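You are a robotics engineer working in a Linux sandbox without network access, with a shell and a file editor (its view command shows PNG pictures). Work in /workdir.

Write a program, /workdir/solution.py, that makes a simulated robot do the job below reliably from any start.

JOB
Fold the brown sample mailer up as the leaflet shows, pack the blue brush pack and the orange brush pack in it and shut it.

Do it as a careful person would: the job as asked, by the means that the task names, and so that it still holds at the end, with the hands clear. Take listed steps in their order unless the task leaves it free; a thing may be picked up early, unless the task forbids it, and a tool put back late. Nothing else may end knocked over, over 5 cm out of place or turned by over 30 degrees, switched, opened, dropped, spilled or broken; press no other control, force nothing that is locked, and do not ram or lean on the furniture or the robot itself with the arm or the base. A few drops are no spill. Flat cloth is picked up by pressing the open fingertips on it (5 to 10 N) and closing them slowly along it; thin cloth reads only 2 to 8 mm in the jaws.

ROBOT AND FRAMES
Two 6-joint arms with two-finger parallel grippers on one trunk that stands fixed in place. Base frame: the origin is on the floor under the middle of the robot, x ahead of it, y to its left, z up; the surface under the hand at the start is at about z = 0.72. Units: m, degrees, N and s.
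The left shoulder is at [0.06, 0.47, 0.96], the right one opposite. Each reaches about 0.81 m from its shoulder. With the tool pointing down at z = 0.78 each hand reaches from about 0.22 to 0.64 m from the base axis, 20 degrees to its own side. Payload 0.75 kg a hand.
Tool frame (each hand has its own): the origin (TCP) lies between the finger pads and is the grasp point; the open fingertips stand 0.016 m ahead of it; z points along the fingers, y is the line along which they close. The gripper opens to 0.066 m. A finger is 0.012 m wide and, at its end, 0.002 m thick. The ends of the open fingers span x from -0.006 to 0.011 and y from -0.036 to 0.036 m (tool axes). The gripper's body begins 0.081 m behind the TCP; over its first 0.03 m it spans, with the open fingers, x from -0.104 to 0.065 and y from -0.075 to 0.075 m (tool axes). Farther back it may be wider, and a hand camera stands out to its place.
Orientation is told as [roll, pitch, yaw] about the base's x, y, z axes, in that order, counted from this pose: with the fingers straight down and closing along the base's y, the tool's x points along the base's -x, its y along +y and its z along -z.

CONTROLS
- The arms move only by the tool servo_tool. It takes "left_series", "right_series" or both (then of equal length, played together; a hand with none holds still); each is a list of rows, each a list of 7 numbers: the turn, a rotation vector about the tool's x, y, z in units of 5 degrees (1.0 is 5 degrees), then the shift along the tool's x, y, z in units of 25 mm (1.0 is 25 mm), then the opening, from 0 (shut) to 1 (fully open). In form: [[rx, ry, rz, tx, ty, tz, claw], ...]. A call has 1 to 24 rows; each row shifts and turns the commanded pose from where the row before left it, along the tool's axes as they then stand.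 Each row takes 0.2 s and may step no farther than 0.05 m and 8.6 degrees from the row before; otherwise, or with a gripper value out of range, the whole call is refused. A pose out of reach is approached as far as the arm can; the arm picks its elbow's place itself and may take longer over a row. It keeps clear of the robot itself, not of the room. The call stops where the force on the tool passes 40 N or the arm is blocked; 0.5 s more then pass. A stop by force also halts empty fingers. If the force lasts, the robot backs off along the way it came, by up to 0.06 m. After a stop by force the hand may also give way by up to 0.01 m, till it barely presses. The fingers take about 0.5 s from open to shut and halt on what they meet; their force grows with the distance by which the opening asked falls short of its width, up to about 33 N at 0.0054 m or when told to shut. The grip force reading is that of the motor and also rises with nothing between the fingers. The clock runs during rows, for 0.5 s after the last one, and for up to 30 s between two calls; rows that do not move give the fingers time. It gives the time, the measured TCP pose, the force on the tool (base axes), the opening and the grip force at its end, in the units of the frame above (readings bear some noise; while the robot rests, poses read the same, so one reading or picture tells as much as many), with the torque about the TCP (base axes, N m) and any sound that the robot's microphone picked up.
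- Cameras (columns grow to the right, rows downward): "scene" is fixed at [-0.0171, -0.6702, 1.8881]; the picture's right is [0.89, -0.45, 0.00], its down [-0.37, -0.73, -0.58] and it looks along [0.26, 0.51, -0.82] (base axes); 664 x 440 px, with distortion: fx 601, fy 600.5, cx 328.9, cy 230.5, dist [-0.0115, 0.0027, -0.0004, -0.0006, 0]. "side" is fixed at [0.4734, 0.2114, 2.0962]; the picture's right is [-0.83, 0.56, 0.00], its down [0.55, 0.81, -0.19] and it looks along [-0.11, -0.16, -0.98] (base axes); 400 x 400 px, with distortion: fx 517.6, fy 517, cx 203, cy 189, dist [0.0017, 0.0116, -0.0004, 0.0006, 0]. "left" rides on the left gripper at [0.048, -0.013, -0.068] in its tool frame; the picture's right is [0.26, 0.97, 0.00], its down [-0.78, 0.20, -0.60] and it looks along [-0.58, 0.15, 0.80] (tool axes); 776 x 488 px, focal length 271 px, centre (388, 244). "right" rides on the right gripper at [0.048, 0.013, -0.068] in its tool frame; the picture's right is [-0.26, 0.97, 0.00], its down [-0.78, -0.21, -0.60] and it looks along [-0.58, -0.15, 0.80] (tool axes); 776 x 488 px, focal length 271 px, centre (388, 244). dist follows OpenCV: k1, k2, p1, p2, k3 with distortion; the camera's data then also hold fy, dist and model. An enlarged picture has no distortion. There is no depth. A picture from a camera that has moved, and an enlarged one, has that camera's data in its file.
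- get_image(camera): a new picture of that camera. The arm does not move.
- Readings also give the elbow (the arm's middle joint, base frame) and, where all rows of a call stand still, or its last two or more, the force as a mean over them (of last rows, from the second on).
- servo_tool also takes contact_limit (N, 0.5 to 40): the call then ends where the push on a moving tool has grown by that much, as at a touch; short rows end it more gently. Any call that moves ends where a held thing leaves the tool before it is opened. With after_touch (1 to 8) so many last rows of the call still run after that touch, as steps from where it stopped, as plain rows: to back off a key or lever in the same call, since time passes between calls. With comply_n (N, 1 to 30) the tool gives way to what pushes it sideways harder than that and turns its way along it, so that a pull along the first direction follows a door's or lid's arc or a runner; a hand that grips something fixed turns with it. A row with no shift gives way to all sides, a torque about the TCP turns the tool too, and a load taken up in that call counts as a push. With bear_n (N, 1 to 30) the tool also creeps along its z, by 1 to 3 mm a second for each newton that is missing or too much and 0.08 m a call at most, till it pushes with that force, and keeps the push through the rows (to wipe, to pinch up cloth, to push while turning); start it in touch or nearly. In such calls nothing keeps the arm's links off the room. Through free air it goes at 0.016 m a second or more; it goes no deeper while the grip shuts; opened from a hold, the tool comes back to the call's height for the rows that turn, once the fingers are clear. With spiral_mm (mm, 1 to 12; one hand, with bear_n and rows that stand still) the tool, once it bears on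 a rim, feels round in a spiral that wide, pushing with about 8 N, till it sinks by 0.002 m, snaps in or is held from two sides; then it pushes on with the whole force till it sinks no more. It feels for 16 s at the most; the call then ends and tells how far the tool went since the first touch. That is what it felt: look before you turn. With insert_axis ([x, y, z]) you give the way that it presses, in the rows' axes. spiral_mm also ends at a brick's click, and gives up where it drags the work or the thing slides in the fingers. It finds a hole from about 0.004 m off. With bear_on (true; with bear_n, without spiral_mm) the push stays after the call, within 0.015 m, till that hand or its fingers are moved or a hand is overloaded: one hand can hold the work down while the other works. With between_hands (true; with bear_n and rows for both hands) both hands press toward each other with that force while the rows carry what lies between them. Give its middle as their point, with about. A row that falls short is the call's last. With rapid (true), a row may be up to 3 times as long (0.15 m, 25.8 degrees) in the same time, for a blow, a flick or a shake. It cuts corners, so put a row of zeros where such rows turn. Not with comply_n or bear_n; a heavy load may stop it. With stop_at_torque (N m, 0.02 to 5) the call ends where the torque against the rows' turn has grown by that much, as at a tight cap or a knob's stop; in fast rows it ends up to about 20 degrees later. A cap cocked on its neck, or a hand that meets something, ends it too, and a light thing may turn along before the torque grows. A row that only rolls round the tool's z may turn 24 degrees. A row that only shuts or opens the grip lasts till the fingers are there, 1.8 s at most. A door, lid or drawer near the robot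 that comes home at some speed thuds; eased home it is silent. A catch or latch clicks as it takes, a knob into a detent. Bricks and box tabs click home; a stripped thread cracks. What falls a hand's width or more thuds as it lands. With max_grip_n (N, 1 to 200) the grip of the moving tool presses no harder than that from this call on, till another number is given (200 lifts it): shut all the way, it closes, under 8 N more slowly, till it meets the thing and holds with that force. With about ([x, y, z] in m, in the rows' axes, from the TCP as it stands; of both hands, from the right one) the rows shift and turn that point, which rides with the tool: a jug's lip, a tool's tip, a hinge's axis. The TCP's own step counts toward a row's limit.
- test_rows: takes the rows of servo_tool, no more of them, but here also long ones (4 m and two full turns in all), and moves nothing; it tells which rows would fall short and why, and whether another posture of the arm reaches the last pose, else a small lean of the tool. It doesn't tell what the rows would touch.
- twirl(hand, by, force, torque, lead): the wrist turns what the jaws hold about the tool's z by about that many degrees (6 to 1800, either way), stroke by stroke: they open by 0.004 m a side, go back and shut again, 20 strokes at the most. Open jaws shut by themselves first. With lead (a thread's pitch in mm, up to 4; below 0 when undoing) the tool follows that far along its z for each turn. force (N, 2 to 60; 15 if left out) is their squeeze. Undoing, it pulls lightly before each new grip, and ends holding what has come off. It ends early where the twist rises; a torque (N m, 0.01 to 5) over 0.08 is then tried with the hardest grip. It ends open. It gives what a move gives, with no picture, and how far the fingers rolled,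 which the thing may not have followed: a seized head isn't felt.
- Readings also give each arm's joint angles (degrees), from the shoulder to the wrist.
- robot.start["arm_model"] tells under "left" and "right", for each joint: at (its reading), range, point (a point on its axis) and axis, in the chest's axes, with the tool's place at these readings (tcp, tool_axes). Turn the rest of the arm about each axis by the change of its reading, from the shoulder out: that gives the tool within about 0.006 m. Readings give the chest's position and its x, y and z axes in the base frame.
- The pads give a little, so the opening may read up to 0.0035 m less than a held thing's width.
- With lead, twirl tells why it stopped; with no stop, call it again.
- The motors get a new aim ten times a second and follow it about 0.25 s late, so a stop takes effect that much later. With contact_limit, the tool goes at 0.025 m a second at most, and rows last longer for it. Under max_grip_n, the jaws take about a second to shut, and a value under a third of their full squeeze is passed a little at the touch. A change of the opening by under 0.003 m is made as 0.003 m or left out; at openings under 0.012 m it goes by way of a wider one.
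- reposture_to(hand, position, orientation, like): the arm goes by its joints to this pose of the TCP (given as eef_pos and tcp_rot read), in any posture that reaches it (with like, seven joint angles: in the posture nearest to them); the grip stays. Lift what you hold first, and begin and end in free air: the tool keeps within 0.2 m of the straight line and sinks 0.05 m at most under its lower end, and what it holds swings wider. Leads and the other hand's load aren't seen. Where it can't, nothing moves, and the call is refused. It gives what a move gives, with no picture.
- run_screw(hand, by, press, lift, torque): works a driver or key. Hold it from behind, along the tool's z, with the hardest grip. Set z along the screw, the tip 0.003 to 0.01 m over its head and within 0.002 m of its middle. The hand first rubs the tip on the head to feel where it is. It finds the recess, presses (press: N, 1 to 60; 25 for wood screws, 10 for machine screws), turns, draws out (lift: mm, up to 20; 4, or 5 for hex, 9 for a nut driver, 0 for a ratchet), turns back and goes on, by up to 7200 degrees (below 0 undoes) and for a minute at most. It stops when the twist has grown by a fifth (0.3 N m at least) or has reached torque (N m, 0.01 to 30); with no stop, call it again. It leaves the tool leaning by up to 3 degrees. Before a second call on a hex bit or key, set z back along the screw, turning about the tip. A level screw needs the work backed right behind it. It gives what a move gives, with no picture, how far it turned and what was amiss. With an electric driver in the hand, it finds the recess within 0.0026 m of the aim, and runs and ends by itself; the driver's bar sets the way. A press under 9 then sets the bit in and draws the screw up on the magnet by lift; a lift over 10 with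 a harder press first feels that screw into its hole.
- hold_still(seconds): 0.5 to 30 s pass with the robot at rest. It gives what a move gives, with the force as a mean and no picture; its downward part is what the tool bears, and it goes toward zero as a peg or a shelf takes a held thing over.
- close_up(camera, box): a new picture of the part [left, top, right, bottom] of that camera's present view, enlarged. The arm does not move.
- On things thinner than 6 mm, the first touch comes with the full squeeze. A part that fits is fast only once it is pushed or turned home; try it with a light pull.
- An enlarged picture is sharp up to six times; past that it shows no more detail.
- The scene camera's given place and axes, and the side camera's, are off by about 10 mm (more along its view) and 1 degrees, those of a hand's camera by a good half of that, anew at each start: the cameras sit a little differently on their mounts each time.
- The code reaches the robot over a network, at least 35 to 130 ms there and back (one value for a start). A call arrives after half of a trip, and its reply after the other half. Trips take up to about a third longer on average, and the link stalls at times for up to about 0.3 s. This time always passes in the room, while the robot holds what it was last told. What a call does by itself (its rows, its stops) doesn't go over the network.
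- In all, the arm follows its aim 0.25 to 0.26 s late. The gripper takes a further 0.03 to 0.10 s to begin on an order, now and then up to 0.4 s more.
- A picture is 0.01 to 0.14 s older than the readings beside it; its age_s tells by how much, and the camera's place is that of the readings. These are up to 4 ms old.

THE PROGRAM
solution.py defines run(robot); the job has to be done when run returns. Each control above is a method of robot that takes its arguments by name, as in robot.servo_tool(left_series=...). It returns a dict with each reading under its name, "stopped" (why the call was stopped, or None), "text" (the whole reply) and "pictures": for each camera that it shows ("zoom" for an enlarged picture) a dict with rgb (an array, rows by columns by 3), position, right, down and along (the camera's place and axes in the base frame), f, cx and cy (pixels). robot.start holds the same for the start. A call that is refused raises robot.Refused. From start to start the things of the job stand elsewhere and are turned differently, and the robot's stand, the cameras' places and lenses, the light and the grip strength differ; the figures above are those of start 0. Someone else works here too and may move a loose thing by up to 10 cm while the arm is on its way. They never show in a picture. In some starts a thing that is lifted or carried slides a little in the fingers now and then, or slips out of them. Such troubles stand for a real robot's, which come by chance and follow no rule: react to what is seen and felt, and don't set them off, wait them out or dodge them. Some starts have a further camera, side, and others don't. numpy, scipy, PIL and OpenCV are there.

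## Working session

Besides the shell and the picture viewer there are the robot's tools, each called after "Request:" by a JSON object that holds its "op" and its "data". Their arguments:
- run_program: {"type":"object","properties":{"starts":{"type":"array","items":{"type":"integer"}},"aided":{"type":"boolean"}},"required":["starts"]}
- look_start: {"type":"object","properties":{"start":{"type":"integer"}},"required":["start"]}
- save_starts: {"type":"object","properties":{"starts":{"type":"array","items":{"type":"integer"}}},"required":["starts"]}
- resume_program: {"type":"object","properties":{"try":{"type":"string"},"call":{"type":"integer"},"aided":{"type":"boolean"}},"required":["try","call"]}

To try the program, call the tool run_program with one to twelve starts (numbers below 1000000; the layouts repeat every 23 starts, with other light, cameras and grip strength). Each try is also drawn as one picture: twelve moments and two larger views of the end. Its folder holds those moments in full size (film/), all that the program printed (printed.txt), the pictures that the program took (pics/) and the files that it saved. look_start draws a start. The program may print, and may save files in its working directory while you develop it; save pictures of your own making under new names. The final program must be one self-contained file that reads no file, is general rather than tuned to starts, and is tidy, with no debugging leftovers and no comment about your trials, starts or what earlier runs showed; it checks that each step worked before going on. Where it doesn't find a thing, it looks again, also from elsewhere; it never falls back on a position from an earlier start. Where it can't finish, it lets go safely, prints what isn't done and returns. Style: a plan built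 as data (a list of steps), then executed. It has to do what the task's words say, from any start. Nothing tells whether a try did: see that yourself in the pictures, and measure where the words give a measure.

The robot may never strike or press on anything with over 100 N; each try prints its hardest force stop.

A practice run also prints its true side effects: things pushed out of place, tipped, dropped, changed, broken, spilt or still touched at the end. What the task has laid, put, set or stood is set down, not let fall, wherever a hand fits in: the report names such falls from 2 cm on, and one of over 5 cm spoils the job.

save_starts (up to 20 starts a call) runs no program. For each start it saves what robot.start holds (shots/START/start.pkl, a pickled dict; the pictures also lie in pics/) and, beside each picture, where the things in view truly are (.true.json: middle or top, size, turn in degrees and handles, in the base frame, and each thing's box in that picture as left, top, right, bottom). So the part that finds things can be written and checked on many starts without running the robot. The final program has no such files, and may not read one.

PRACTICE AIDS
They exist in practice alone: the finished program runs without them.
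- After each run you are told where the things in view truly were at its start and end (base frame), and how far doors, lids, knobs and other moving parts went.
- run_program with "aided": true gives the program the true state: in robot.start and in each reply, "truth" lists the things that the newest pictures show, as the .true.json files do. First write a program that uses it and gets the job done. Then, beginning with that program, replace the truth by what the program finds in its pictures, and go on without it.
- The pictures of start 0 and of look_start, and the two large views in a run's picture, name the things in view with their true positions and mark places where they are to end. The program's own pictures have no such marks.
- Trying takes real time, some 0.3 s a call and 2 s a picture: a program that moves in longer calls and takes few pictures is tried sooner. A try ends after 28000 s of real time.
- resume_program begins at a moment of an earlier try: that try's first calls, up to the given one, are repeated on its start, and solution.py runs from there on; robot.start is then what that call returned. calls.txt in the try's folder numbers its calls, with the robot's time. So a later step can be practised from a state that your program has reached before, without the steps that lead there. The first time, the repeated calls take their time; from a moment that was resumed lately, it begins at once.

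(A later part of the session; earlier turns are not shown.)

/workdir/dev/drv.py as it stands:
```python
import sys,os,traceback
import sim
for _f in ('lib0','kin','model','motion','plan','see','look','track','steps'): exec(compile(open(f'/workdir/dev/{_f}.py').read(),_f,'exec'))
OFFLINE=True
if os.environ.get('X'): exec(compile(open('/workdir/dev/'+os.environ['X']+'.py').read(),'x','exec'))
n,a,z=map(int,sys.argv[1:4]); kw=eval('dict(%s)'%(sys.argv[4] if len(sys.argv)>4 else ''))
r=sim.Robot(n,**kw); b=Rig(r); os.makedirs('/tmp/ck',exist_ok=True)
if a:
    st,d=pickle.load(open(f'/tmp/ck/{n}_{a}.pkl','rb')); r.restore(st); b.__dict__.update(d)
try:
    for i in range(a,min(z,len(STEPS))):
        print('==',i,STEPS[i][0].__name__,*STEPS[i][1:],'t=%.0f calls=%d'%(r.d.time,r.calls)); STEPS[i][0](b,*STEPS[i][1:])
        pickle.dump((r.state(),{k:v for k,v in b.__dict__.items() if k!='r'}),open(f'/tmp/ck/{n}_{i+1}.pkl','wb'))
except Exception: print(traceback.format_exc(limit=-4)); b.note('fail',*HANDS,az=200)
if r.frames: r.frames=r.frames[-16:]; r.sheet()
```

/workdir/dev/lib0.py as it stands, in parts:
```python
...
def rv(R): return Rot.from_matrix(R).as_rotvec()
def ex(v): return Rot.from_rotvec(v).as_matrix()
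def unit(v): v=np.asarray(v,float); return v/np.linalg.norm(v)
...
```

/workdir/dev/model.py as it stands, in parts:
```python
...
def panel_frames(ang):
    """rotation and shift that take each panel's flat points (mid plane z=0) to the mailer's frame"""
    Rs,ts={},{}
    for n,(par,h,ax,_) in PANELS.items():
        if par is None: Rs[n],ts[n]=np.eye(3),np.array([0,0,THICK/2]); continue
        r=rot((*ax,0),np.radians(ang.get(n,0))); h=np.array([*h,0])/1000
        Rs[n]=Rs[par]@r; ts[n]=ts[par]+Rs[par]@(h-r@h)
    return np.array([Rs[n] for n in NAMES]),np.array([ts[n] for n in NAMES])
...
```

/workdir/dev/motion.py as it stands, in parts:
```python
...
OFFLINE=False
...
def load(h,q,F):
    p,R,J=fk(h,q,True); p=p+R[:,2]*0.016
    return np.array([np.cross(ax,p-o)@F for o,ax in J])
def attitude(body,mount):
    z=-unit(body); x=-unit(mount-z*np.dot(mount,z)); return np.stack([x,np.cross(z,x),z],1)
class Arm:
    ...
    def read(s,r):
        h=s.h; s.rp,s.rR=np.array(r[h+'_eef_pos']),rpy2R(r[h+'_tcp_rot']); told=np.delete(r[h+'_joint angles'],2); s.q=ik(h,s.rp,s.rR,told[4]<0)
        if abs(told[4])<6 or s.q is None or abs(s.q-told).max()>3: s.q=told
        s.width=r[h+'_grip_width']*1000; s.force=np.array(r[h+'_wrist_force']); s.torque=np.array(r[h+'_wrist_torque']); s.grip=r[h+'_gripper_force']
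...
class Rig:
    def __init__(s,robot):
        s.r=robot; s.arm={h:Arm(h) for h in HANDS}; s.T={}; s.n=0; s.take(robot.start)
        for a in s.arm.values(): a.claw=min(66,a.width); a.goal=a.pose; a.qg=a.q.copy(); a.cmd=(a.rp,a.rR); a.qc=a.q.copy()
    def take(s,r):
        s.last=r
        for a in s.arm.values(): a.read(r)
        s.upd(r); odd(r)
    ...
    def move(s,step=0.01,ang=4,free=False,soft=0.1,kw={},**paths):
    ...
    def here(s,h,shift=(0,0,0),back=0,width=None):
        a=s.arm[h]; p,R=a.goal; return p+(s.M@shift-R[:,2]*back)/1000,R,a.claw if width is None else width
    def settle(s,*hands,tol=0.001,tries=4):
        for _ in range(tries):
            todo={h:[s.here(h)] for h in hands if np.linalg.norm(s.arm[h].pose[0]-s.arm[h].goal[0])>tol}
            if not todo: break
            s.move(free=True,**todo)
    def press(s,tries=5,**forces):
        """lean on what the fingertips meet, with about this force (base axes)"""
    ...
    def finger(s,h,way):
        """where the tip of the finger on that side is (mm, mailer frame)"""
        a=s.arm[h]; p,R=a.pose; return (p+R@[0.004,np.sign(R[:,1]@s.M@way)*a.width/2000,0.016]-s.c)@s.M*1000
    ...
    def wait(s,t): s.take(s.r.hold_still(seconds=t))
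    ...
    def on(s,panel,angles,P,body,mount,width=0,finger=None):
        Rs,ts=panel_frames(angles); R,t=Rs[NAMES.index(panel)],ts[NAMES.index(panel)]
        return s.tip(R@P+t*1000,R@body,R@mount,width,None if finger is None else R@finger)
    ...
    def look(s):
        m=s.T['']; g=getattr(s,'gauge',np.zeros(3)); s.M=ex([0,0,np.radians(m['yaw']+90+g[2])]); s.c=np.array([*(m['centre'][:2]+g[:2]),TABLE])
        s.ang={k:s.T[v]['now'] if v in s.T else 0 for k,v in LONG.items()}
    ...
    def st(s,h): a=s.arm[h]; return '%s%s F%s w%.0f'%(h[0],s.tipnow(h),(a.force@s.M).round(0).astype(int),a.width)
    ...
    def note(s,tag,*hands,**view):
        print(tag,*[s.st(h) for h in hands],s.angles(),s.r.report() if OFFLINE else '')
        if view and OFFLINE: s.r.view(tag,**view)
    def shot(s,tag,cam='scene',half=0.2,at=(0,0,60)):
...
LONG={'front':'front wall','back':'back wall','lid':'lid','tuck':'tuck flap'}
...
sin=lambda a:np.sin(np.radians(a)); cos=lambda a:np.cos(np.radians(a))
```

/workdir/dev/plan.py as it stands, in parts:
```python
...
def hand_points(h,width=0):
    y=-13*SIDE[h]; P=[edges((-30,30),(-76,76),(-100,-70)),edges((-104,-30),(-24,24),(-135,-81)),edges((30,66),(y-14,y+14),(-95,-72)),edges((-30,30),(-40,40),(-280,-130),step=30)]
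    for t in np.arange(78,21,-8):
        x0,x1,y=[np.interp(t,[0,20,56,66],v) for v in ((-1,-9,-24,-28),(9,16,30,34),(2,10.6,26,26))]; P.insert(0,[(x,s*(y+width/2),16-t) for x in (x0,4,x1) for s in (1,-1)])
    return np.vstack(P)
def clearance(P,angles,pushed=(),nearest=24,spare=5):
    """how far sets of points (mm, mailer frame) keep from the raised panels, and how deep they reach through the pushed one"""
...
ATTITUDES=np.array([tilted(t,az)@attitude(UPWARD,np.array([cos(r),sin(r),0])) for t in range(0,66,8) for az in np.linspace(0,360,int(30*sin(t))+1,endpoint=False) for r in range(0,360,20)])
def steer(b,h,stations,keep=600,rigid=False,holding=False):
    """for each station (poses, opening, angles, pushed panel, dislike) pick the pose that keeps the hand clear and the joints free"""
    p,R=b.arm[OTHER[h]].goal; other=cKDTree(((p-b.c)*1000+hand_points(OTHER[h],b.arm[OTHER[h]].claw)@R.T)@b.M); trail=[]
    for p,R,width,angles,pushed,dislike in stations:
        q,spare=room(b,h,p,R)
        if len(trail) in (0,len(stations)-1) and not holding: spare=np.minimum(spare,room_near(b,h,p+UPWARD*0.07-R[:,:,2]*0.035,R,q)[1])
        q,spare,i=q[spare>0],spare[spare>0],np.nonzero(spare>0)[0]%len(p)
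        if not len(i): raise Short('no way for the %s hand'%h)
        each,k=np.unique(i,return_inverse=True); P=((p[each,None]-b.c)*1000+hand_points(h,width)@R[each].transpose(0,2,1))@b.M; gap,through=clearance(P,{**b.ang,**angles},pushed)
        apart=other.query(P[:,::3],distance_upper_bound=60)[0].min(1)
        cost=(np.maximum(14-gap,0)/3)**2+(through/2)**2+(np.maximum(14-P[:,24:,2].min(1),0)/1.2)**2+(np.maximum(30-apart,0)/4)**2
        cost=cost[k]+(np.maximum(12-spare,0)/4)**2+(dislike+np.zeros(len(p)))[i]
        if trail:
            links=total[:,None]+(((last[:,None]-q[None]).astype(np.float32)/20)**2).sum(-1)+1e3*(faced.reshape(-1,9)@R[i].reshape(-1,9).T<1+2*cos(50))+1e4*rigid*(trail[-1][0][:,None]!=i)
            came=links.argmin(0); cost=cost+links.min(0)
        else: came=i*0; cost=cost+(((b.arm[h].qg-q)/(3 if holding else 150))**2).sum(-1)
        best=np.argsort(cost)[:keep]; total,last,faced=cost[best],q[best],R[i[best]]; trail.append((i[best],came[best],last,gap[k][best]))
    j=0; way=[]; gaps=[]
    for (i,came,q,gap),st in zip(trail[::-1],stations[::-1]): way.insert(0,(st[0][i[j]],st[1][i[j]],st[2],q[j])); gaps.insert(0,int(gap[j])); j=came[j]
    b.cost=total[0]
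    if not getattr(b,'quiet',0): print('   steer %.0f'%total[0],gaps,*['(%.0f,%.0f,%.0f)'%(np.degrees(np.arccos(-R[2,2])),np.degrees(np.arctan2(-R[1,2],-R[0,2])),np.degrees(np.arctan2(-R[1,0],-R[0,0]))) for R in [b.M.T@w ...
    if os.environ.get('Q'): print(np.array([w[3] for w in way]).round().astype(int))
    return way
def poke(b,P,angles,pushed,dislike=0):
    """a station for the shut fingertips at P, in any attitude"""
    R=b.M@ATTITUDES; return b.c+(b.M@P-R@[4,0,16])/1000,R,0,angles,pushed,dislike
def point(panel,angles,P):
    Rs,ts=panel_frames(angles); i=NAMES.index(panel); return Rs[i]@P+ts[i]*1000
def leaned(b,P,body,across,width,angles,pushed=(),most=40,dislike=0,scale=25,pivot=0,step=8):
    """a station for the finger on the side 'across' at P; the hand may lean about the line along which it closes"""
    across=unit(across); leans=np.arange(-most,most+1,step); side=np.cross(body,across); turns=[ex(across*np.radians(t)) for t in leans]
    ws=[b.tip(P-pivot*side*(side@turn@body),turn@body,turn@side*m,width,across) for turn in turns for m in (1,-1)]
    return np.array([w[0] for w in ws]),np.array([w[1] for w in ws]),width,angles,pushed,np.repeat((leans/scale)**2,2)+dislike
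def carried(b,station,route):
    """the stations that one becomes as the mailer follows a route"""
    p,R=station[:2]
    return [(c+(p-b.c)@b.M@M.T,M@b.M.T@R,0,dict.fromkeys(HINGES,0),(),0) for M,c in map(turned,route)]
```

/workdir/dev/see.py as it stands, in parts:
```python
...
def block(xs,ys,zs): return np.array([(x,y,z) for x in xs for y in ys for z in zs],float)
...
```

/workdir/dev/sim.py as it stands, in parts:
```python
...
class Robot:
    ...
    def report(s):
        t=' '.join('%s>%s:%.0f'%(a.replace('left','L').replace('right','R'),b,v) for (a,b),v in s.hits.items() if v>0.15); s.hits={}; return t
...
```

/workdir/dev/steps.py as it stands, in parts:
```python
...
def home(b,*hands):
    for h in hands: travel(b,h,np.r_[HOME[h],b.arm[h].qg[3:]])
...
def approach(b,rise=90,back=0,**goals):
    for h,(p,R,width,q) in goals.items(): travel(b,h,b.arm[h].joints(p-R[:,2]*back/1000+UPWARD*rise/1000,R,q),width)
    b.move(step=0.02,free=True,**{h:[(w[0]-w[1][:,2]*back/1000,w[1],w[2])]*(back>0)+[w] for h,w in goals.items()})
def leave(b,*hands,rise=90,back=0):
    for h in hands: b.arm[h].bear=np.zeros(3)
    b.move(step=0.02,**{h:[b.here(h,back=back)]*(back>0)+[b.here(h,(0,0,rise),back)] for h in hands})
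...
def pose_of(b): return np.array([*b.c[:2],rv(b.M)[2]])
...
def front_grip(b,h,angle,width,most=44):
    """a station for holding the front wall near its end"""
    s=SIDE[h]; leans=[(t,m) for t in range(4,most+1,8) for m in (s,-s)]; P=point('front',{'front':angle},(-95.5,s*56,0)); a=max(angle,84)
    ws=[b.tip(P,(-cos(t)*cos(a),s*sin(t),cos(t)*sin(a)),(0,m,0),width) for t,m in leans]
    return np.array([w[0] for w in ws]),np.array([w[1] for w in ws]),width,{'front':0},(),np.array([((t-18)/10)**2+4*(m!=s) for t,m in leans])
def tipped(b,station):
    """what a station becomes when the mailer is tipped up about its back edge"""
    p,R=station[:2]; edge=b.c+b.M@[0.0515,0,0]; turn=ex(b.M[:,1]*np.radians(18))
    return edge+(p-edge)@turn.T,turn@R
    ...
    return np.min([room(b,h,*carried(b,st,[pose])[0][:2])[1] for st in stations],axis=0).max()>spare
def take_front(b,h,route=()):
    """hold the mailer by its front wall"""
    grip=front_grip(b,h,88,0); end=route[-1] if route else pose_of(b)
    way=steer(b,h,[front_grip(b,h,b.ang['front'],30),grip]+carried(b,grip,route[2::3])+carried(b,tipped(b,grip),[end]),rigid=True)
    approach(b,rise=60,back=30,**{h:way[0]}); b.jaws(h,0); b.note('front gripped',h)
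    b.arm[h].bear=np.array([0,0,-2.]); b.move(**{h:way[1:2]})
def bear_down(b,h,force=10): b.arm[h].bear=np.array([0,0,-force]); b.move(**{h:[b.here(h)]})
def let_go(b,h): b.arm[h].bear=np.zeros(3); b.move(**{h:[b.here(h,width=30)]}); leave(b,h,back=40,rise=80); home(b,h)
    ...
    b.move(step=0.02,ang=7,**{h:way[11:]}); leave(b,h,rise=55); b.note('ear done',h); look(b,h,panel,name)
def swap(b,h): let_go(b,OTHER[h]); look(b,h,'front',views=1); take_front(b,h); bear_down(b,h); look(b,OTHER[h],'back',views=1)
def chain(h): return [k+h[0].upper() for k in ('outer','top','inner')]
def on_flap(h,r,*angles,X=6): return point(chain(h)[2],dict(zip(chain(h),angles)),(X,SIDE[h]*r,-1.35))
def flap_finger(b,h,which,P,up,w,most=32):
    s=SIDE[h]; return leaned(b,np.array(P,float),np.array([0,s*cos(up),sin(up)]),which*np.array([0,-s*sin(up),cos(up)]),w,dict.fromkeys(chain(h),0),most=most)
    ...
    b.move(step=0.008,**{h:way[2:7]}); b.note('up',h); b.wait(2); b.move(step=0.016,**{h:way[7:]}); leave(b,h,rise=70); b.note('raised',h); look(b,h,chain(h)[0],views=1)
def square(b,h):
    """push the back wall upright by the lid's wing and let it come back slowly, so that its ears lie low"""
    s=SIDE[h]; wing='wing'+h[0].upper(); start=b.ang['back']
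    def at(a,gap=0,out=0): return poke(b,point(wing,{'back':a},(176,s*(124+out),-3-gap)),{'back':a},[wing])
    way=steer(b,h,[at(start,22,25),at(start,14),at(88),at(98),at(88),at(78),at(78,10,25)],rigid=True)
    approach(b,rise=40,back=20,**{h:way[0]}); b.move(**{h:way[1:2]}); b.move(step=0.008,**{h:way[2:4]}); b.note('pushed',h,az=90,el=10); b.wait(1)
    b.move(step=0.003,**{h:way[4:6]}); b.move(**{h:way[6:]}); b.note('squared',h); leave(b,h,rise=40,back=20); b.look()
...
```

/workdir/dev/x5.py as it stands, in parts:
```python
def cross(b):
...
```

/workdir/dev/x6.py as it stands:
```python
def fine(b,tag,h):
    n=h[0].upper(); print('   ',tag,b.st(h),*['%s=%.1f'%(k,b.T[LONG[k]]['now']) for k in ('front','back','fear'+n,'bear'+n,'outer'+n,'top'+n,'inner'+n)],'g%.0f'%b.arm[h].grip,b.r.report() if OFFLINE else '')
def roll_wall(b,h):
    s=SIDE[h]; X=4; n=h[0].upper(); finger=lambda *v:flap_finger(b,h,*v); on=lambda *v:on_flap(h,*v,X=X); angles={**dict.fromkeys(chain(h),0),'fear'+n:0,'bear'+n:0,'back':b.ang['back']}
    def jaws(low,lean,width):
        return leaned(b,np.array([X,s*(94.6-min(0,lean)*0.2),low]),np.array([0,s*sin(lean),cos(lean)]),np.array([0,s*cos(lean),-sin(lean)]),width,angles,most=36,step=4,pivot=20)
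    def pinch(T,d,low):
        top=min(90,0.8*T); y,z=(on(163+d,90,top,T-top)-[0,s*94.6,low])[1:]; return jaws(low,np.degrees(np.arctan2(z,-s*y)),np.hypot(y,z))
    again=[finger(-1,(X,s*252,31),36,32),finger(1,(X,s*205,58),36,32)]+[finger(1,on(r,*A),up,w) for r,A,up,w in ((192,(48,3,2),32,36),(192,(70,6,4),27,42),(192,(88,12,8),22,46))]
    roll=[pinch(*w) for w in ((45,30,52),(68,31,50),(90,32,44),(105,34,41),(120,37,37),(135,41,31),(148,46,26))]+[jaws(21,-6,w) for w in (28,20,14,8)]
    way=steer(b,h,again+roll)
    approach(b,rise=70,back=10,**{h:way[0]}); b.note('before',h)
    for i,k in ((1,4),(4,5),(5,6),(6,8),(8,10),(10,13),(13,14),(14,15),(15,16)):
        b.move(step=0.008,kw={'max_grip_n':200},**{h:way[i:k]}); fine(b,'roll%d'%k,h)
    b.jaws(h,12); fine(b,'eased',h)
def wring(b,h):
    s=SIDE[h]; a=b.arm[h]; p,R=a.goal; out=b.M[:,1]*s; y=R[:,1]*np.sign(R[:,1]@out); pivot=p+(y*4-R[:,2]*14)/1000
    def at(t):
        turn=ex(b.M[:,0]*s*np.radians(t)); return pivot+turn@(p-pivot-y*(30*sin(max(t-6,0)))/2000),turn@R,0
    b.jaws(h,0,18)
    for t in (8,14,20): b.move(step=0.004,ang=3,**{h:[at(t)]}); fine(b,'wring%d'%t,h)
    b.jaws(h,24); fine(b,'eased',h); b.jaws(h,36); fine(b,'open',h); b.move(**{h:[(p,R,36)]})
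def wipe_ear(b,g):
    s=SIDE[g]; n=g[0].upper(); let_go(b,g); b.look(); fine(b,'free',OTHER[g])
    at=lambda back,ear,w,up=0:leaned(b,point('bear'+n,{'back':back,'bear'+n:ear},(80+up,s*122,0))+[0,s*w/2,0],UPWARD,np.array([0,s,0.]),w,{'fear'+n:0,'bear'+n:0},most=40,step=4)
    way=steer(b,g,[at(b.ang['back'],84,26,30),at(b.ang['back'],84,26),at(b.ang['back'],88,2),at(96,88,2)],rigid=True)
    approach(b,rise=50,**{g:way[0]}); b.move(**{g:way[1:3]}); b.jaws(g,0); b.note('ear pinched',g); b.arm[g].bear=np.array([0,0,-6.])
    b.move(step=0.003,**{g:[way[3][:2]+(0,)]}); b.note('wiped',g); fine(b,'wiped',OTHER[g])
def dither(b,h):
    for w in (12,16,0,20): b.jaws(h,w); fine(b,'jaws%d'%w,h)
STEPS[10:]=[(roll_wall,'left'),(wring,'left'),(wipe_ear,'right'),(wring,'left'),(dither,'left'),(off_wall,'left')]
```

```bash
cd /workdir/dev; cat > t12.py <<'E'
for _f in ('lib0','kin','model','motion','plan'): exec(open(f'/workdir/dev/{_f}.py').read())
A={k:90 for k in HINGES}; A.update(lid=1,tuck=0,wingL=0,wingR=0,front=87,back=87)
for lift in (0,8,16):
  print('lift',lift)
  for l in range(0,41,5):
    row=[]
    for X in range(-20,31,5):
      best=-9
      for sg in (15,):
        for m in (1,-1):
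          T=ex([0,-np.radians(l),0])   # pack frame: leans to the front
          R=T@attitude(np.array([0,-sin(sg),cos(sg)]),np.array([0,m,0.]))
          low=np.array([X-19,0,2.7+lift])   # lower front edge
          tip=low+T@[19,0,7]; p=tip-R@[4,0,16]
          P=np.vstack([hand_points('right',45),[(x,s*(22.5+y),z) for x in (-1,9) for s in (1,-1) for y,z in ((2,16),(6,6),(10.6,-4))]])@R.T+p
          g,t=clearance(P[None],A,spare=0); best=max(best,g[0]-1.35 if t[0]==0 else -t[0])
      row.append('%5.1f'%best)
    print('%2d'%l,*row)
print('  ',*['%5d'%x for x in range(-20,31,5)])
E
python3 t12.py
```

```text
lift 0
 0  -9.0  -8.8  -9.0  -9.0  -9.0  -9.0  -9.0  -9.0  -9.0  -9.0  -9.0
 5  -9.0  -9.0  -9.0  -7.5  -9.0  -9.0  -9.0  -9.0  -9.0  -9.0  -9.0
10  -9.0  -9.0  -9.0  -9.0  -4.9  -9.0  -9.0  -9.0  -9.0  -9.0  -9.0
15  -9.0  -9.0  -9.0  -9.0  -9.0  -5.2  -4.9  -9.0  -9.0  -9.0  -9.0
20  -9.0  -9.0  -9.0  -9.0  -9.0  -9.0  -9.0  -9.0  -9.0  -9.0  -9.0
25  -9.0  -9.0  -9.0  -9.0  -9.0  -9.0  -9.0  -9.0  -9.0  -9.0  -9.0
30  -9.0  -9.0  -9.0  -9.0  -9.0  -9.0  -9.0  -9.0  -9.0  -9.0  -9.0
35  -9.0  -9.0  -9.0  -9.0  -9.0  -9.0  -9.0  -9.0  -9.0  -9.0  -9.0
40  -9.0  -9.0  -9.0  -9.0  -9.0  -9.0  -9.0  -9.0  -9.0  -9.0  -9.0
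lift 8
 0  -0.2  -7.9  -9.0  -9.0  -9.0  -9.0  -9.0  -9.0  -9.0  -9.0  -9.0
 5  -9.0  -9.0  -7.5  -7.3  -9.0  -9.0  -9.0  -9.0  -9.0  -9.0  -9.0
10  -9.0  -9.0  -9.0  -6.8  -3.7  -8.7  -9.0  -9.0  -9.0  -9.0  -9.0
15  -9.0  -9.0  -9.0  -9.0  -8.2  -3.2  -4.6  -9.0  -9.0  -9.0  -9.0
20  -9.0  -9.0  -9.0  -9.0  -9.0  -8.8  -4.8  -0.7  -5.0  -9.0  -9.0
25  -9.0  -9.0  -9.0  -9.0  -9.0  -9.0  -9.0  -4.5  -0.8  -9.0  -9.0
30  -9.0  -9.0  -9.0  -9.0  -9.0  -9.0  -9.0  -9.0  -9.0  -9.0  -9.0
35  -9.0  -9.0  -9.0  -9.0  -9.0  -9.0  -9.0  -9.0  -9.0  -9.0  -9.0
40  -9.0  -9.0  -9.0  -9.0  -9.0  -9.0  -9.0  -9.0  -9.0  -9.0  -9.0
lift 16
 0  -1.3  -4.9  -9.0  -9.0  -9.0  -9.0  -9.0  -9.0  -9.0  -9.0  -9.0
 5  -1.7  -0.3  -2.0  -7.0  -9.0  -9.0  -9.0  -9.0  -9.0  -9.0  -9.0
10  -4.0  -1.3  -0.6   0.1  -3.4  -8.4  -9.0  -9.0  -9.0  -9.0  -9.0
15  -9.0  -9.0  -9.0  -9.0  -5.5  -0.5  -4.3  -9.0  -9.0  -9.0  -9.0
20  -9.0  -9.0  -9.0  -9.0  -9.0  -4.3  -0.6  -0.5  -4.7  -9.0  -9.0
25  -9.0  -9.0  -9.0  -9.0  -9.0  -9.0  -6.1  -1.1   2.2  -0.6  -4.6
30  -9.0  -9.0  -9.0  -9.0  -9.0  -9.0  -9.0  -8.3  -3.3   0.3  -9.0
35  -9.0  -9.0  -9.0  -9.0  -9.0  -9.0  -9.0  -9.0  -9.0  -9.0  -9.0
40  -9.0  -9.0  -9.0  -9.0  -9.0  -9.0  -9.0  -9.0  -9.0  -9.0  -9.0
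     -20   -15   -10    -5     0     5    10    15    20    25    30
```

```bash
cd /workdir/dev; cat > t12.py <<'E'
for _f in ('lib0','kin','model','motion','plan'): exec(open(f'/workdir/dev/{_f}.py').read())
A={k:90 for k in HINGES}; A.update(lid=1,tuck=0,wingL=0,wingR=0,front=87,back=87)
for tau in (9,12,15):
  print('tau',tau,'centre lift',round(67*sin(tau)))
  for l in range(0,36,5):
    row=[]
    for X in range(-25,31,5):
      best=-9
      for sg in (15,):
        for m in (1,-1):
          T=ex([0,-np.radians(l),0])@ex([-np.radians(tau),0,0])
          R=ex([0,-np.radians(l),0])@attitude(np.array([0,-sin(sg),cos(sg)]),np.array([0,m,0.]))
          C=block((-19,19),(-67,67),(0,18))@T.T; tip=T@[0,-42,8]; off=np.array([X-tip[0],0,2.7-C[:,2].min()]); p=tip+off-R@[4,0,16]
          P=np.vstack([hand_points('right',43),[(x,s*(21.5+y),z) for x in (-1,9) for s in (1,-1) for y,z in ((2,16),(6,6),(10.6,-4))]])@R.T+p
          g,t=clearance(P[None],A,spare=0); best=max(best,g[0]-1.35 if t[0]==0 else -t[0])
      row.append('%5.1f'%best)
    print('%2d'%l,*row,' drop %.0f'%((T@[0,0,9]+off)[2]-11.7))
print('  ',*['%5d'%x for x in range(-25,31,5)])
E
sed -i "s/'motion','plan')/'motion','plan','see')/" t12.py; python3 t12.py; python3 - <<'E'
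import json,glob
f=glob.glob('/workdir/shots/12/*scene*.true.json')+glob.glob('/workdir/shots/12/pics/*scene*.true.json')
for t in json.load(open(f[0])) if isinstance(json.load(open(f[0])),list) else json.load(open(f[0]))['things']:
    if 'mailer ' not in t['name']: print(t)
E
```

```text
tau 9 centre lift 10
 0  -3.3  -1.2  -4.8  -9.0  -9.0  -9.0  -9.0  -9.0  -9.0  -9.0  -9.0  -9.0  drop 10
 5  -4.9  -1.2  -1.0  -2.6  -7.6  -9.0  -9.0  -9.0  -9.0  -9.0  -9.0  -9.0  drop 12
10  -6.4  -1.4  -0.2  -0.9  -0.3  -4.9  -9.0  -9.0  -9.0  -9.0  -9.0  -9.0  drop 13
15  -7.6  -2.6  -0.7  -0.8  -1.0   0.2  -1.7  -6.7  -9.0  -9.0  -9.0  -9.0  drop 15
20  -9.0  -9.0  -9.0  -9.0  -9.0  -4.7  -1.1   0.4  -3.2  -8.2  -9.0  -9.0  drop 16
25  -9.0  -9.0  -9.0  -9.0  -9.0  -9.0  -5.4  -0.4   2.2  -0.3  -4.4  -9.0  drop 17
30  -9.0  -9.0  -9.0  -9.0  -9.0  -9.0  -9.0  -6.4  -1.4  -0.6  -2.9  -2.9  drop 17
35  -9.0  -9.0  -9.0  -9.0  -9.0  -9.0  -9.0  -9.0  -9.0  -9.0  -9.0  -9.0  drop 18
tau 12 centre lift 14
 0  -3.0  -1.0  -4.6  -9.0  -9.0  -9.0  -9.0  -9.0  -9.0  -9.0  -9.0  -9.0  drop 14
 5  -4.6  -1.0  -0.5  -2.4  -7.4  -9.0  -9.0  -9.0  -9.0  -9.0  -9.0  -9.0  drop 15
10  -6.1  -1.1  -0.5  -1.2  -0.1  -4.7  -9.0  -9.0  -9.0  -9.0  -9.0  -9.0  drop 17
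15  -7.4  -2.4  -0.4  -0.5   0.4   1.6  -1.5  -6.5  -9.0  -9.0  -9.0  -9.0  drop 18
20  -8.4  -3.4  -0.9  -1.3  -0.9  -0.5  -0.2   0.6  -3.0  -8.0  -9.0  -9.0  drop 19
25  -9.0  -9.0  -9.0  -9.0  -9.0  -6.8  -1.8   1.7   3.0  -0.1  -4.2  -9.0  drop 20
30  -9.0  -9.0  -9.0  -9.0  -9.0  -9.0  -7.6  -2.6   1.1   2.3   0.7  -0.1  drop 20
35  -9.0  -9.0  -9.0  -9.0  -9.0  -9.0  -9.0  -9.0  -9.0  -9.0  -9.0  -9.0  drop 21
tau 15 centre lift 17
 0  -2.7  -0.8  -4.4  -9.0  -9.0  -9.0  -9.0  -9.0  -9.0  -9.0  -9.0  -9.0  drop 17
 5  -4.3  -1.3  -0.1  -2.2  -7.2  -9.0  -9.0  -9.0  -9.0  -9.0  -9.0  -9.0  drop 19
10  -5.8  -0.8  -0.8   1.7  -0.9  -4.5  -9.0  -9.0  -9.0  -9.0  -9.0  -9.0  drop 20
15  -7.1  -2.1  -0.1   0.6   1.8   2.3  -1.4  -6.4  -9.0  -9.0  -9.0  -9.0  drop 21
20  -8.1  -3.1  -1.2  -1.0  -0.3   0.1   4.7   0.8  -2.8  -7.8  -9.0  -9.0  drop 22
25  -8.8  -3.8  -1.2  -0.6  -1.2  -0.4   1.3   2.5   4.6  -0.4  -4.0  -9.0  drop 23
30  -9.0  -9.0  -9.0  -9.0  -9.0  -8.4  -3.4   0.2   1.8   3.3   3.3  -1.0  drop 23
35  -9.0  -9.0  -9.0  -9.0  -9.0  -9.0  -9.0  -4.3  -0.6   0.8  -0.9  -0.9  drop 23
     -25   -20   -15   -10    -5     0     5    10    15    20    25    30
{'name': 'brown sample mailer', 'centre': [0.359, 0.101, 0.721], 'size': [0.186, 0.103, 0.003], 'yaw': -59.0, 'tilt': 0, 'foot_top_z': [0.72, 0.723], 'box': [253, 145, 372, 221]}
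{'name': 'blue brush pack', 'centre': [0.473, -0.228, 0.733], 'size': [0.135, 0.038, 0.018], 'yaw': -70.0, 'tilt': 0, 'foot_top_z': [0.724, 0.742], 'box': [400, 269, 490, 354]}
{'name': 'orange brush pack', 'centre': [0.398, -0.256, 0.733], 'size': [0.135, 0.038, 0.018], 'yaw': -70.0, 'tilt': 0, 'foot_top_z': [0.724, 0.742], 'box': [354, 293, 442, 384]}
{'name': 'black sample tray', 'centre': [0.435, -0.242, 0.724], 'size': [0.17, 0.19, 0.008], 'yaw': -160.0, 'tilt': 0, 'foot_top_z': [0.72, 0.728], 'box': [328, 258, 516, 412]}
```

```bash
cd /workdir/dev; python3 - <<'E'
s=open('steps.py').read()
s=s[:s.index('def square(b,h):')]
s=s.replace('''def take_front(b,h,route=()):
    """hold the mailer by its front wall"""
    grip=front_grip(b,h,88,0); end=route[-1] if route else pose_of(b)
    way=steer(b,h,[front_grip(b,h,b.ang['front'],30),grip]+carried(b,grip,route[2::3])+carried(b,tipped(b,grip),[end]),rigid=True)''','''def take_front(b,h,route=(),under=()):
    """hold the mailer by its front wall, clear of where the lid's flaps will go"""
    grip=front_grip(b,h,88,0); end=route[-1] if route else pose_of(b); later=[(*grip[:3],{'front':0,**A},(),0) for A in under] or carried(b,grip,route[2::3])+carried(b,tipped(b,grip),[end])
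    way=steer(b,h,[front_grip(b,h,b.ang['front'],30),grip]+later,rigid=True)''')
s=s.replace("def swap(b,h): let_go(b,OTHER[h]); look(b,h,'front',views=1); take_front(b,h); bear_down","def swap(b,h,under=()): let_go(b,OTHER[h]); look(b,h,'front',views=1); take_front(b,h,under=under); bear_down")
s+='''def fine(b,tag,h):
    n=h[0].upper(); print('   ',tag,b.st(h),*['%s=%.1f'%(k,b.T[LONG[k]]['now']) for k in ('front','back','fear'+n,'bear'+n,'outer'+n,'top'+n,'inner'+n)],'g%.0f'%b.arm[h].grip,b.r.report() if OFFLINE else '')
def square(b,h):
    """push the back wall upright by the lid and let it come back slowly, so that its ears lie low"""
    s=SIDE[h]; start=b.ang['back']+b.ang['lid']
    def at(a,gap=0,out=0): A={'back':min(a-b.ang['lid'],91),'lid':max(a-91,b.ang['lid'])}; return poke(b,point('lid',A,(208,s*(68+out),-3-gap)),A,['lid','tuck','wing'+h[0].upper()])
    way=steer(b,h,[at(start,22,25),at(start,14),at(90),at(106),at(90),at(80),at(80,10,25)],rigid=True)
    approach(b,rise=40,back=20,**{h:way[0]}); b.move(step=0.012,**{h:way[1:4]}); b.note('pushed',h,az=90,el=10); b.wait(1)
    b.move(step=0.005,**{h:way[4:6]}); b.move(**{h:way[6:]}); leave(b,h,rise=40,back=20); look(b,h,'back',views=1)
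def roll_wall(b,h):
    s=SIDE[h]; X=4; n=h[0].upper(); finger=lambda *v:flap_finger(b,h,*v); on=lambda *v:on_flap(h,*v,X=X); angles={**dict.fromkeys(chain(h),0),'fear'+n:0,'bear'+n:0,'back':b.ang['back']}
    def jaws(low,lean,width):
        return leaned(b,np.array([X,s*(94.6-min(0,lean)*0.2),low]),np.array([0,s*sin(lean),cos(lean)]),np.array([0,s*cos(lean),-sin(lean)]),width,angles,most=36,step=4,pivot=20)
    def pinch(T,d,low):
        top=min(90,0.8*T); y,z=(on(163+d,90,top,T-top)-[0,s*94.6,low])[1:]; return jaws(low,np.degrees(np.arctan2(z,-s*y)),np.hypot(y,z))
    again=[finger(-1,(X,s*250,35),36,32),finger(1,(X,s*205,58),36,32)]+[finger(1,on(r,*A),up,w) for r,A,up,w in ((192,(48,3,2),32,36),(192,(70,6,4),27,42),(192,(88,12,8),22,46))]
    roll=[pinch(*w) for w in ((45,30,52),(68,31,50),(90,32,44),(105,34,41),(120,37,37),(135,41,31),(148,46,26))]+[jaws(21,-6,w) for w in (28,20,14,8)]
    way=steer(b,h,again+roll); b.heard=''
    approach(b,rise=70,back=10,**{h:way[0]}); b.note('before',h)
    for i,k in ((1,6),(6,13),(13,16)): b.move(step=0.008,kw={'max_grip_n':200},**{h:way[i:k]}); fine(b,'roll%d'%k,h)
    b.jaws(h,12); a=b.arm[h]; p,R=a.goal; out=b.M[:,1]*s; y=R[:,1]*np.sign(R[:,1]@out); pivot=p+(y*4-R[:,2]*14)/1000
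    def wrung(t,width=0):
        turn=ex(b.M[:,0]*s*np.radians(t)); return pivot+turn@(p-pivot-y*(30*sin(max(t-6,0)))/2000),turn@R,width
    for attempt in range(3):
        b.jaws(h,0,18); b.move(step=0.004,ang=3,**{h:[wrung(20)]}); fine(b,'wrung',h); b.jaws(h,24); fine(b,'eased',h)
        if 'click' in b.heard: break
        b.move(**{h:[wrung(0,16)]})
    b.jaws(h,32); b.move(**{h:[(p,R,32)]}); leave(b,h,back=50,rise=50); b.note('side done',h,az=200); look(b,h,*chain(h))
PACKS=('blue brush pack','orange brush pack')
def pack(b,name,X,lean,tilt=14):
    h='right'; t=b.T[name]; M=ex([0,0,np.radians(t['yaw']-90)]); c=np.array(t['centre'])-[0,0,0.009]
    T=ex([0,-np.radians(lean),0])@ex([-np.radians(tilt),0,0]); grip=np.array([0,-42,7.]); low=(block((-19,19),(-67,67),(0,18))@T.T)[:,2].min()
    ways=[(e,attitude(np.array([0,-sin(t),cos(t)]),np.array([0,m,0.])),t) for e in (M,M@ex([0,0,np.pi])) for t in range(6,55,8) for m in (1,-1)]
    def pick(rise,width): return np.array([c+e@(grip+[0,0,rise]-R@[4,0,16])/1000 for e,R,_ in ways]),np.array([e@R for e,R,_ in ways]),width,{},(),np.array([((t-30)/15)**2 for *_,t in ways])
    def put(rise): return np.array([b.c+b.M@(T@(grip-R@[4,0,16])+[X-(T@grip)[0],0,4-low+rise])/1000 for _,R,_ in ways]),np.array([b.M@T@R for _,R,_ in ways]),42,{},(),0
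    way=steer(b,h,[pick(0,58),pick(90,42),put(90),put(0)],rigid=True,turn=180)
    approach(b,rise=60,**{h:way[0]}); b.jaws(h,0,15); b.note('pack gripped',h)
    b.move(step=0.02,ang=7,**{h:[(p,R,0,q) for p,R,_,q in way[1:3]]}); b.settle(h); b.move(step=0.008,**{h:[way[3][:2]+(0,)]}); b.note('pack down',h,az=-90,el=10)
    b.jaws(h,45); b.move(**{h:[b.here(h,(0,0,25),width=45),b.here(h,(0,0,90),width=45)]}); b.note('pack in',h,az=180,el=70); b.shot('pack',h)
    t=b.T[name]; print('   pack at',((t['centre']-b.c)@b.M*1000).round(),round(t['yaw']-np.degrees(rv(b.M)[2]))%180,round(t['tilt'])); look(b,h,views=1)
def beside(b,h,panel,A,P,width,finger,leans,pushed=(),best=0):
    """a station for a hand that comes from the side with its jaws across a panel of the lid"""
    s=SIDE[h]; ways=[(t,m) for t in leans for m in (1,-1)]; Rs,ts=panel_frames(A); turn=Rs[NAMES.index(panel)]
    ws=[b.tip(P,turn@(sin(t),s*cos(t),0),turn@(m*cos(t),-m*s*sin(t),0),width,None if finger is None else turn@(0,0,finger)) for t,m in ways]
    return np.array([w[0] for w in ws]),np.array([w[1] for w in ws]),width,A,pushed,np.array([((t-best)/20)**2 for t,m in ways])
def tuck(b,h):
    s=SIDE[h]; A0={k:b.ang[k] for k in ('back','lid','tuck')}
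    def at(a,width=0,Y=60):
        A={**A0,'tuck':a,'lid':np.interp(a-A0['tuck'],[0,30],[A0['lid'],A0['lid']+4])}; st=beside(b,h,'tuck',A,point('tuck',A,(242,s*Y,0)),width,None,range(-16,49,8),best=8)
        return (*st[:3],{**A,'tuck':a+180},(),st[5])
    way=steer(b,h,[at(A0['tuck'],36,100),at(A0['tuck'],36)]+[at(a) for a in np.linspace(A0['tuck'],116,7)[1:]]+[at(66),at(66,30),at(66,30,100)],rigid=True)
    approach(b,rise=30,back=20,**{h:way[0]}); b.move(**{h:way[1:2]}); b.jaws(h,0,30); b.note('flap gripped',h,az=200)
    b.move(step=0.008,ang=6,**{h:way[2:8]}); b.note('flap folded',h,az=200); b.wait(3); b.move(ang=6,**{h:way[8:]}); leave(b,h,rise=30,back=20); b.note('flap done',h); look(b,h,'tuck','lid',views=1)
def wing(b,h):
    s=SIDE[h]; name='wing'+h[0].upper(); A0={k:b.ang[k] for k in ('back','lid')}; start=b.ang[name]
    def at(a,width=66,gap=0,out=0,give=0):
        A={**A0,name:a,'lid':A0['lid']+give}; P=point(name,A,(172,s*(124+out),-2.5-gap)); st=beside(b,h,'lid',A,P,width,1,range(-8,41,8),[name],best=16); return st
    push=[at(a,give=np.interp(a,[start,start+20,70,110],[0,6,6,0])) for a in np.linspace(start,128,7)]
    way=steer(b,h,[at(start,gap=16,out=30),at(start,gap=14)]+push+[at(160,21),at(120),at(90),at(90,gap=25)],rigid=True)
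    approach(b,rise=30,back=20,**{h:way[0]}); b.move(step=0.01,**{h:way[1:9]}); b.note('wing in',h,az=90*s,el=60); b.move(step=0.005,kw={'max_grip_n':200},**{h:way[9:10]}); b.note('wing over',h,az=90*s,el=60); b.wait(3)
    b.move(step=0.015,**{h:way[10:]}); leave(b,h,rise=30,back=40); b.note('wing done',h); look(b,h,name,'lid',views=1)
def shut(b,h):
    s=SIDE[h]; L0,F0=b.ang['lid'],b.ang['tuck']; d=32
    def vee(L,F,gap=0,width=None,roll=0,Y=45):
        A={'back':b.ang['back'],'lid':L+90-b.ang['back'],'tuck':F}; rear,front=point('lid',A,(214.1-d,s*Y,-1.35)),point('tuck',A,(214.1+d,s*Y,-1.35))
        across=ex([0,np.radians(roll),0])@unit(rear-front); up=np.cross(across,[0,1.,0])
        return leaned(b,rear+up*gap,unit(up+[0,s,0]),across,np.linalg.norm(rear-front) if width is None else width,A,['lid','tuck'],most=40,scale=30)
    L0+=b.ang['back']-90; fold=[vee(L,np.interp(L,[L0,max(44,L0+1)],[F0,114])) for L in np.linspace(L0,66,8)]
    way=steer(b,h,[vee(L0,F0,25,66),vee(L0,F0,3,66)]+fold+[vee(68,100,0,50,10),vee(76,96,0,66,25),vee(84,92,0,66,36),vee(90,90,0,66,45)])
    approach(b,rise=30,back=20,**{h:way[0]}); b.move(**{h:way[1:3]}); b.note('vee',h,az=90*s,el=5)
    for i,k in ((3,6),(6,8),(8,10),(10,12),(12,14)): b.move(step=0.007,kw={'max_grip_n':200},**{h:way[i:k]}); b.note('shut%d'%k,h,az=-90*s,el=5)
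    b.press(tries=2,**{h:(0,0,-6)}); b.note('pressed',h); b.wait(5); leave(b,h,rise=60); b.note('shut',h,az=200); look(b,h,'lid','tuck'); b.wait(10); b.move(**{h:[b.here(h)]}); b.note('later',h)
def free(b,h): let_go(b,h); look(b,'right',views=1)
def hold_low(b,h):
    home(b,OTHER[h]); look(b,h,'front',views=1); take_front(b,h,under=UNDER); bear_down(b,h); look(b,OTHER[h],'back','lid',views=1)
UNDER=[{'tuck':116,'lid':8},{'tuck':85,'lid':8,'wingL':90,'wingR':90}]
STEPS=[(survey,),(front_wall,),(back_wall,),(to_place3,),(ear,'right','back'),(ear,'right','front'),(swap,'right'),(ear,'left','back'),(ear,'left','front'),(raise_wall,'left'),
 (swap,'left'),(raise_wall,'right'),(square,'right'),(roll_wall,'right'),(swap,'right'),(roll_wall,'left'),(free,'right'),(pack,PACKS[0],20,30),(pack,PACKS[1],-11,10),
 (hold_low,'left'),(tuck,'right'),(wing,'right'),(swap,'right',UNDER),(wing,'left'),(free,'right'),(shut,'left')]
'''
open('steps.py','w').write(s)
s=open('plan.py').read()
s=s.replace("keep=600,rigid=False,holding=False):","keep=600,rigid=False,holding=False,turn=50):").replace("<1+2*cos(50))","<1+2*cos(turn)-1e-3)")
open('plan.py','w').write(s)
s=open('motion.py').read()
s=s.replace("s.r=robot; s.arm=","s.r=robot; s.heard=''; s.arm=").replace("        s.last=r\n","        s.last=r; s.heard+=''.join(re.findall('heard.*',r['text']))\n")
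open('motion.py','w').write(s)
E
time python3 drv.py 12 0 17 "mu_f=0.9,mu_c=0.7,mu_t=0.8" 2>&1 | grep -v "steer\|travel\|crimp" | cut -c1-170 | tail -62
```

```text
let go l[80 92 54] F[0 0 0] w66 bearL=27 |m [0 0] 0 t0 L.tipm>back:4 L.tipp>bearL:19 L.tipm>bearL:22 R.tipp>innerR:5 R.tipm>innerR:9
before l[ 97 136  34] F[0 0 0] w66  |m [0 0] -0 t0 R.tipp>innerR:5 R.tipm>innerR:9
ear gripped l[ 98 101  16] F[1 3 0] w3 bearL=46 innerR=1 |m [1 0] -0 t0 R.tipp>innerR:5 R.tipm>innerR:10 L.tipp>bearL:16 L.tipm>bearL:14
roll l[ 41 107  45] F[0 1 3] w3 back=104 lid=1 bearL=0 |m [0 0] 0 t0 L.tipp>bearL:16 L.tipm>bearL:16 R.tipp>innerR:6 R.tipm>innerR:10 L.cam>innerL:4
rest l[ 69 105  43] F[0 0 0] w40 back=47 lid=-1 bearL=14 topR=-1 |m [0 0] -0 t0 L.tipp>bearL:17 L.tipm>bearL:15 L.cam>innerL:4 R.tipp>innerR:7 R.tipm>innerR:11
wall gripped l[88 81 43] F[ 1  1 -1] w3 lid=-0 bearL=-0 |m [-1  0] 0 t0 R.tipp>innerR:6 R.tipm>innerR:11 L.rail>table:28 L.tipp>back:17 L.tipm>back:12 L.tipp>wingL:8 L.ti
roll l[24 81 49] F[-3  2  6] w3 back=120 |m [0 0] 0 t0 L.tipp>back:16 L.tipm>back:16 L.tipp>wingL:9 L.tipm>wingL:10 L.tipp>bearL:9 L.tipm>bearL:12 R.tipp>innerR:7 R.tipm>
open l[ 2 85 37] F[1 0 3] w50 back=122 lid=1 bearL=3 |m [0 0] 0 t0 L.tipp>back:3 R.tipp>innerR:7 R.tipm>innerR:12
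push l[-5 85 23] F[0 0 4] w50 front=76 back=140 lid=3 bearL=-0 bearR=-1 |m [0 0] 0 t0 L.tipp>back:4 R.tipp>innerR:7 R.tipm>innerR:12 L.finm>fearL:0
pressed l[-5 85 23] F[ 4  0 11] w51  |m [0 0] 0 t0 L.finm>fearL:0 L.tipp>back:11 R.tipp>innerR:8 R.tipm>innerR:12
off l[41 84 52] F[0 0 0] w55 front=72 back=79 lid=-0 fearL=-1 bearL=9 |m [-1  0] 0 t0 L.tipp>back:11 R.tipp>innerR:8 R.tipm>innerR:12 L.tipp>wingL:1
done l[ 57 156 173] F[0 0 0] w55  |m [-1  0] 0 t0 R.tipp>innerR:7 R.tipm>innerR:11
== 3 to_place3 t=184 calls=91
front gripped l[-61  55  44] F[1 3 7] w3 front=83 back=77 |m [-4 -1] 0 t0 L.tipp>front:29 L.tipm>front:25
carried to [0.345 0.12  0.   ] l[-53  57  45] F[0 0 0] w3 front=88 back=75 topR=-0 |m [0 1] 0 t0 L.tipp>front:27 L.tipm>front:25
== 4 ear right back t=197 calls=99
start r[  80 -158   48] F[0 0 0] w0  |m [0 0] 0 t0 L.tipp>front:25 L.tipm>front:25
ear in r[ 33 -57  24] F[-1 -2  1] w0 back=72 lid=-1 bearR=148 wingR=39 |m [1 0] 1 t0 L.tipp>front:25 L.tipm>front:24 R.tipp>bearR:6 R.finm>bearR:14 R.tipm>bearR:4 R.rail>
ear done r[  15 -140  110] F[0 0 0] w0 back=74 bearR=87 |m [0 0] 1 t0 L.tipp>front:24 L.tipm>front:24 R.tipm>bearR:2
== 5 ear right front t=216 calls=106
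start r[ -80 -158   48] F[0 0 0] w0  |m [0 0] -0 t0 L.tipp>front:24 L.tipm>front:24
ear in r[-29 -59  23] F[ 1 -3  0] w0 fearR=151 |m [0 0] -0 t0 L.tipp>front:25 L.tipm>front:24 R.tipm>fearR:2
ear done r[ -15 -140  110] F[0 0 0] w0 fearR=89 |m [-1 -1] -0 t0 L.tipp>front:25 L.tipm>front:24 R.tipm>fearR:2
== 6 swap right t=234 calls=113
front gripped r[-60 -55  45] F[0 0 0] w3 front=84 innerR=-0 |m [-4  1] -0 t0 L.tipp>front:0 R.tipm>front:23 R.tipp>front:23
== 7 ear left back t=250 calls=123
start l[ 80 158  48] F[0 0 0] w0 front=88 |m [0 0] 0 t0 R.tipp>front:23 R.tipm>front:23
ear in l[33 58 24] F[-1  2  1] w0 back=77 lid=-0 bearL=152 |m [0 0] 0 t0 R.tipp>front:24 R.tipm>front:24 L.tipp>bearL:2
ear done l[ 15 140 110] F[0 0 0] w0 back=76 bearL=89 |m [ 0 -1] 0 t0 R.tipp>front:22 R.tipm>front:23 L.tipp>bearL:2
== 8 ear left front t=269 calls=131
start l[-80 158  48] F[0 0 0] w0  |m [0 0] 0 t0 R.tipp>front:22 R.tipm>front:23
ear in l[-31  58  24] F[ 1  3 -1] w0 fearL=156 |m [ 1 -1] -0 t0 R.tipp>front:24 R.tipm>front:24 L.finp>fearL:3 L.tipp>fearL:3
ear done l[-15 140 110] F[0 0 0] w0 fearL=92 |m [ 1 -1] -0 t0 R.tipp>front:23 R.tipm>front:25 L.tipp>fearL:2
== 9 raise_wall left t=287 calls=138
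before l[-24 218  36] F[0 0 0] w66 back=71 |m [6 0] -0 t17 R.tipp>front:31 R.tipm>front:28
in l[-23 187  34] F[0 3 0] w66  |m [ 7 -2] -0 t17 R.tipp>front:22 R.tipm>front:23 L.tipm>innerL:4
up l[  6  75 117] F[ 0  1 -1] w66 outerL=88 topL=6 innerL=4 |m [ 5 -4] -0 t0 R.tipp>front:25 R.tipm>front:25 L.tipm>innerL:3 L.finm>tabL:3 L.finm>innerL:1
raised l[  6 222 172] F[0 0 0] w66 outerL=48 topL=3 innerL=2 |m [ 5 -4] -0 t0 R.tipp>front:25 R.tipm>front:24 L.tipm>innerL:1
== 10 swap left t=309 calls=148
front gripped l[-60  54  45] F[-1  0  0] w3 front=84 back=74 outerL=47 |m [-3 -2] -0 t0 R.tipm>front:0 L.tipp>front:25 L.tipm>front:24
== 11 raise_wall right t=327 calls=158
before r[ -24 -218   36] F[0 0 0] w66 front=87 back=68 lid=-2 |m [5 0] 0 t19 L.tipp>front:29 L.tipm>front:32
in r[ -23 -188   32] F[ 0 -3  0] w66 topR=-1 innerR=-1 |m [5 1] 0 t19 L.tipp>front:25 L.tipm>front:26 R.tipp>innerR:3
up r[  7 -76 116] F[ 0 -1  0] w66 front=88 back=74 bearR=88 outerR=88 topR=6 innerR=4 |m [-2  4] 0 t0 L.tipp>front:25 L.tipm>front:25 R.tipp>innerR:14 R.finp>tabR:3 R.tip
raised r[   6 -222  172] F[0 0 0] w66 bearR=87 outerR=48 topR=2 innerR=2 |m [-2  4] 0 t0 L.tipp>front:23 L.tipm>front:23 R.tipp>innerR:1
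== 12 square right t=349 calls=168
pushed r[ 32 -70 156] F[2 0 0] w0 back=93 lid=12 bearR=88 |m [-1 -1] -1 t0 L.tipp>front:25 L.tipm>front:23 R.tipm>lid:2 L.rail>tuck:2 R.tipm>tuck:0
== 13 roll_wall right t=365 calls=176
before r[   4 -241   47] F[0 0 0] w32 back=81 lid=5 bearR=87 |m [0 0] -0 t0 L.tipp>front:23 L.tipm>front:22 R.tipm>lid:1 L.rail>tuck:1 R.tipm>tuck:2
    roll6 r[  7 -84  72] F[-1 -5  2] w47 front=88.3 back=69.3 fearR=90.1 bearR=91.8 outerR=90.8 topR=31.3 innerR=8.1 g0 L.tipp>front:24 L.tipm>front:25 R.finm>innerR:0 R.
    roll13 r[ 15 -81  25] F[ 1 -1  3] w28 front=88.3 back=69.1 fearR=89.2 bearR=92.5 outerR=89.7 topR=69.0 innerR=90.5 g1 L.tipp>front:24 L.tipm>front:26 R.tipm>innerR:5 
    roll16 r[ 14 -91  22] F[1 1 0] w11 front=88.5 back=68.3 fearR=89.1 bearR=89.9 outerR=89.5 topR=66.7 innerR=113.9 g15 L.tipp>front:24 L.tipm>front:24 R.tipp>outerR:18 
Traceback (most recent call last):
  File "/workdir/dev/drv.py", line 12, in <module>
    print('==',i,STEPS[i][0].__name__,*STEPS[i][1:],'t=%.0f calls=%d'%(r.d.time,r.calls)); STEPS[i][0](b,*STEPS[i][1:])
                                                                                           ~~~~~~~~~~~^^^^^^^^^^^^^^^^^
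  File "steps", line 204, in roll_wall
  File "motion", line 88, in move
  File "motion", line 27, in joints
Short: right out of reach

fail l[-52  56  43] F[-2  1  7] w3 r[ 14 -91  22] F[1 0 0] w11 back=68 lid=2 bearR=90 wingR=74 outerR=90 topR=66 innerR=115 |m [1 1] 0 t0 L.tipp>front:25 L.tipm>front:24 
real	1m27.892s
user	1m31.106s
sys	0m2.210s
```

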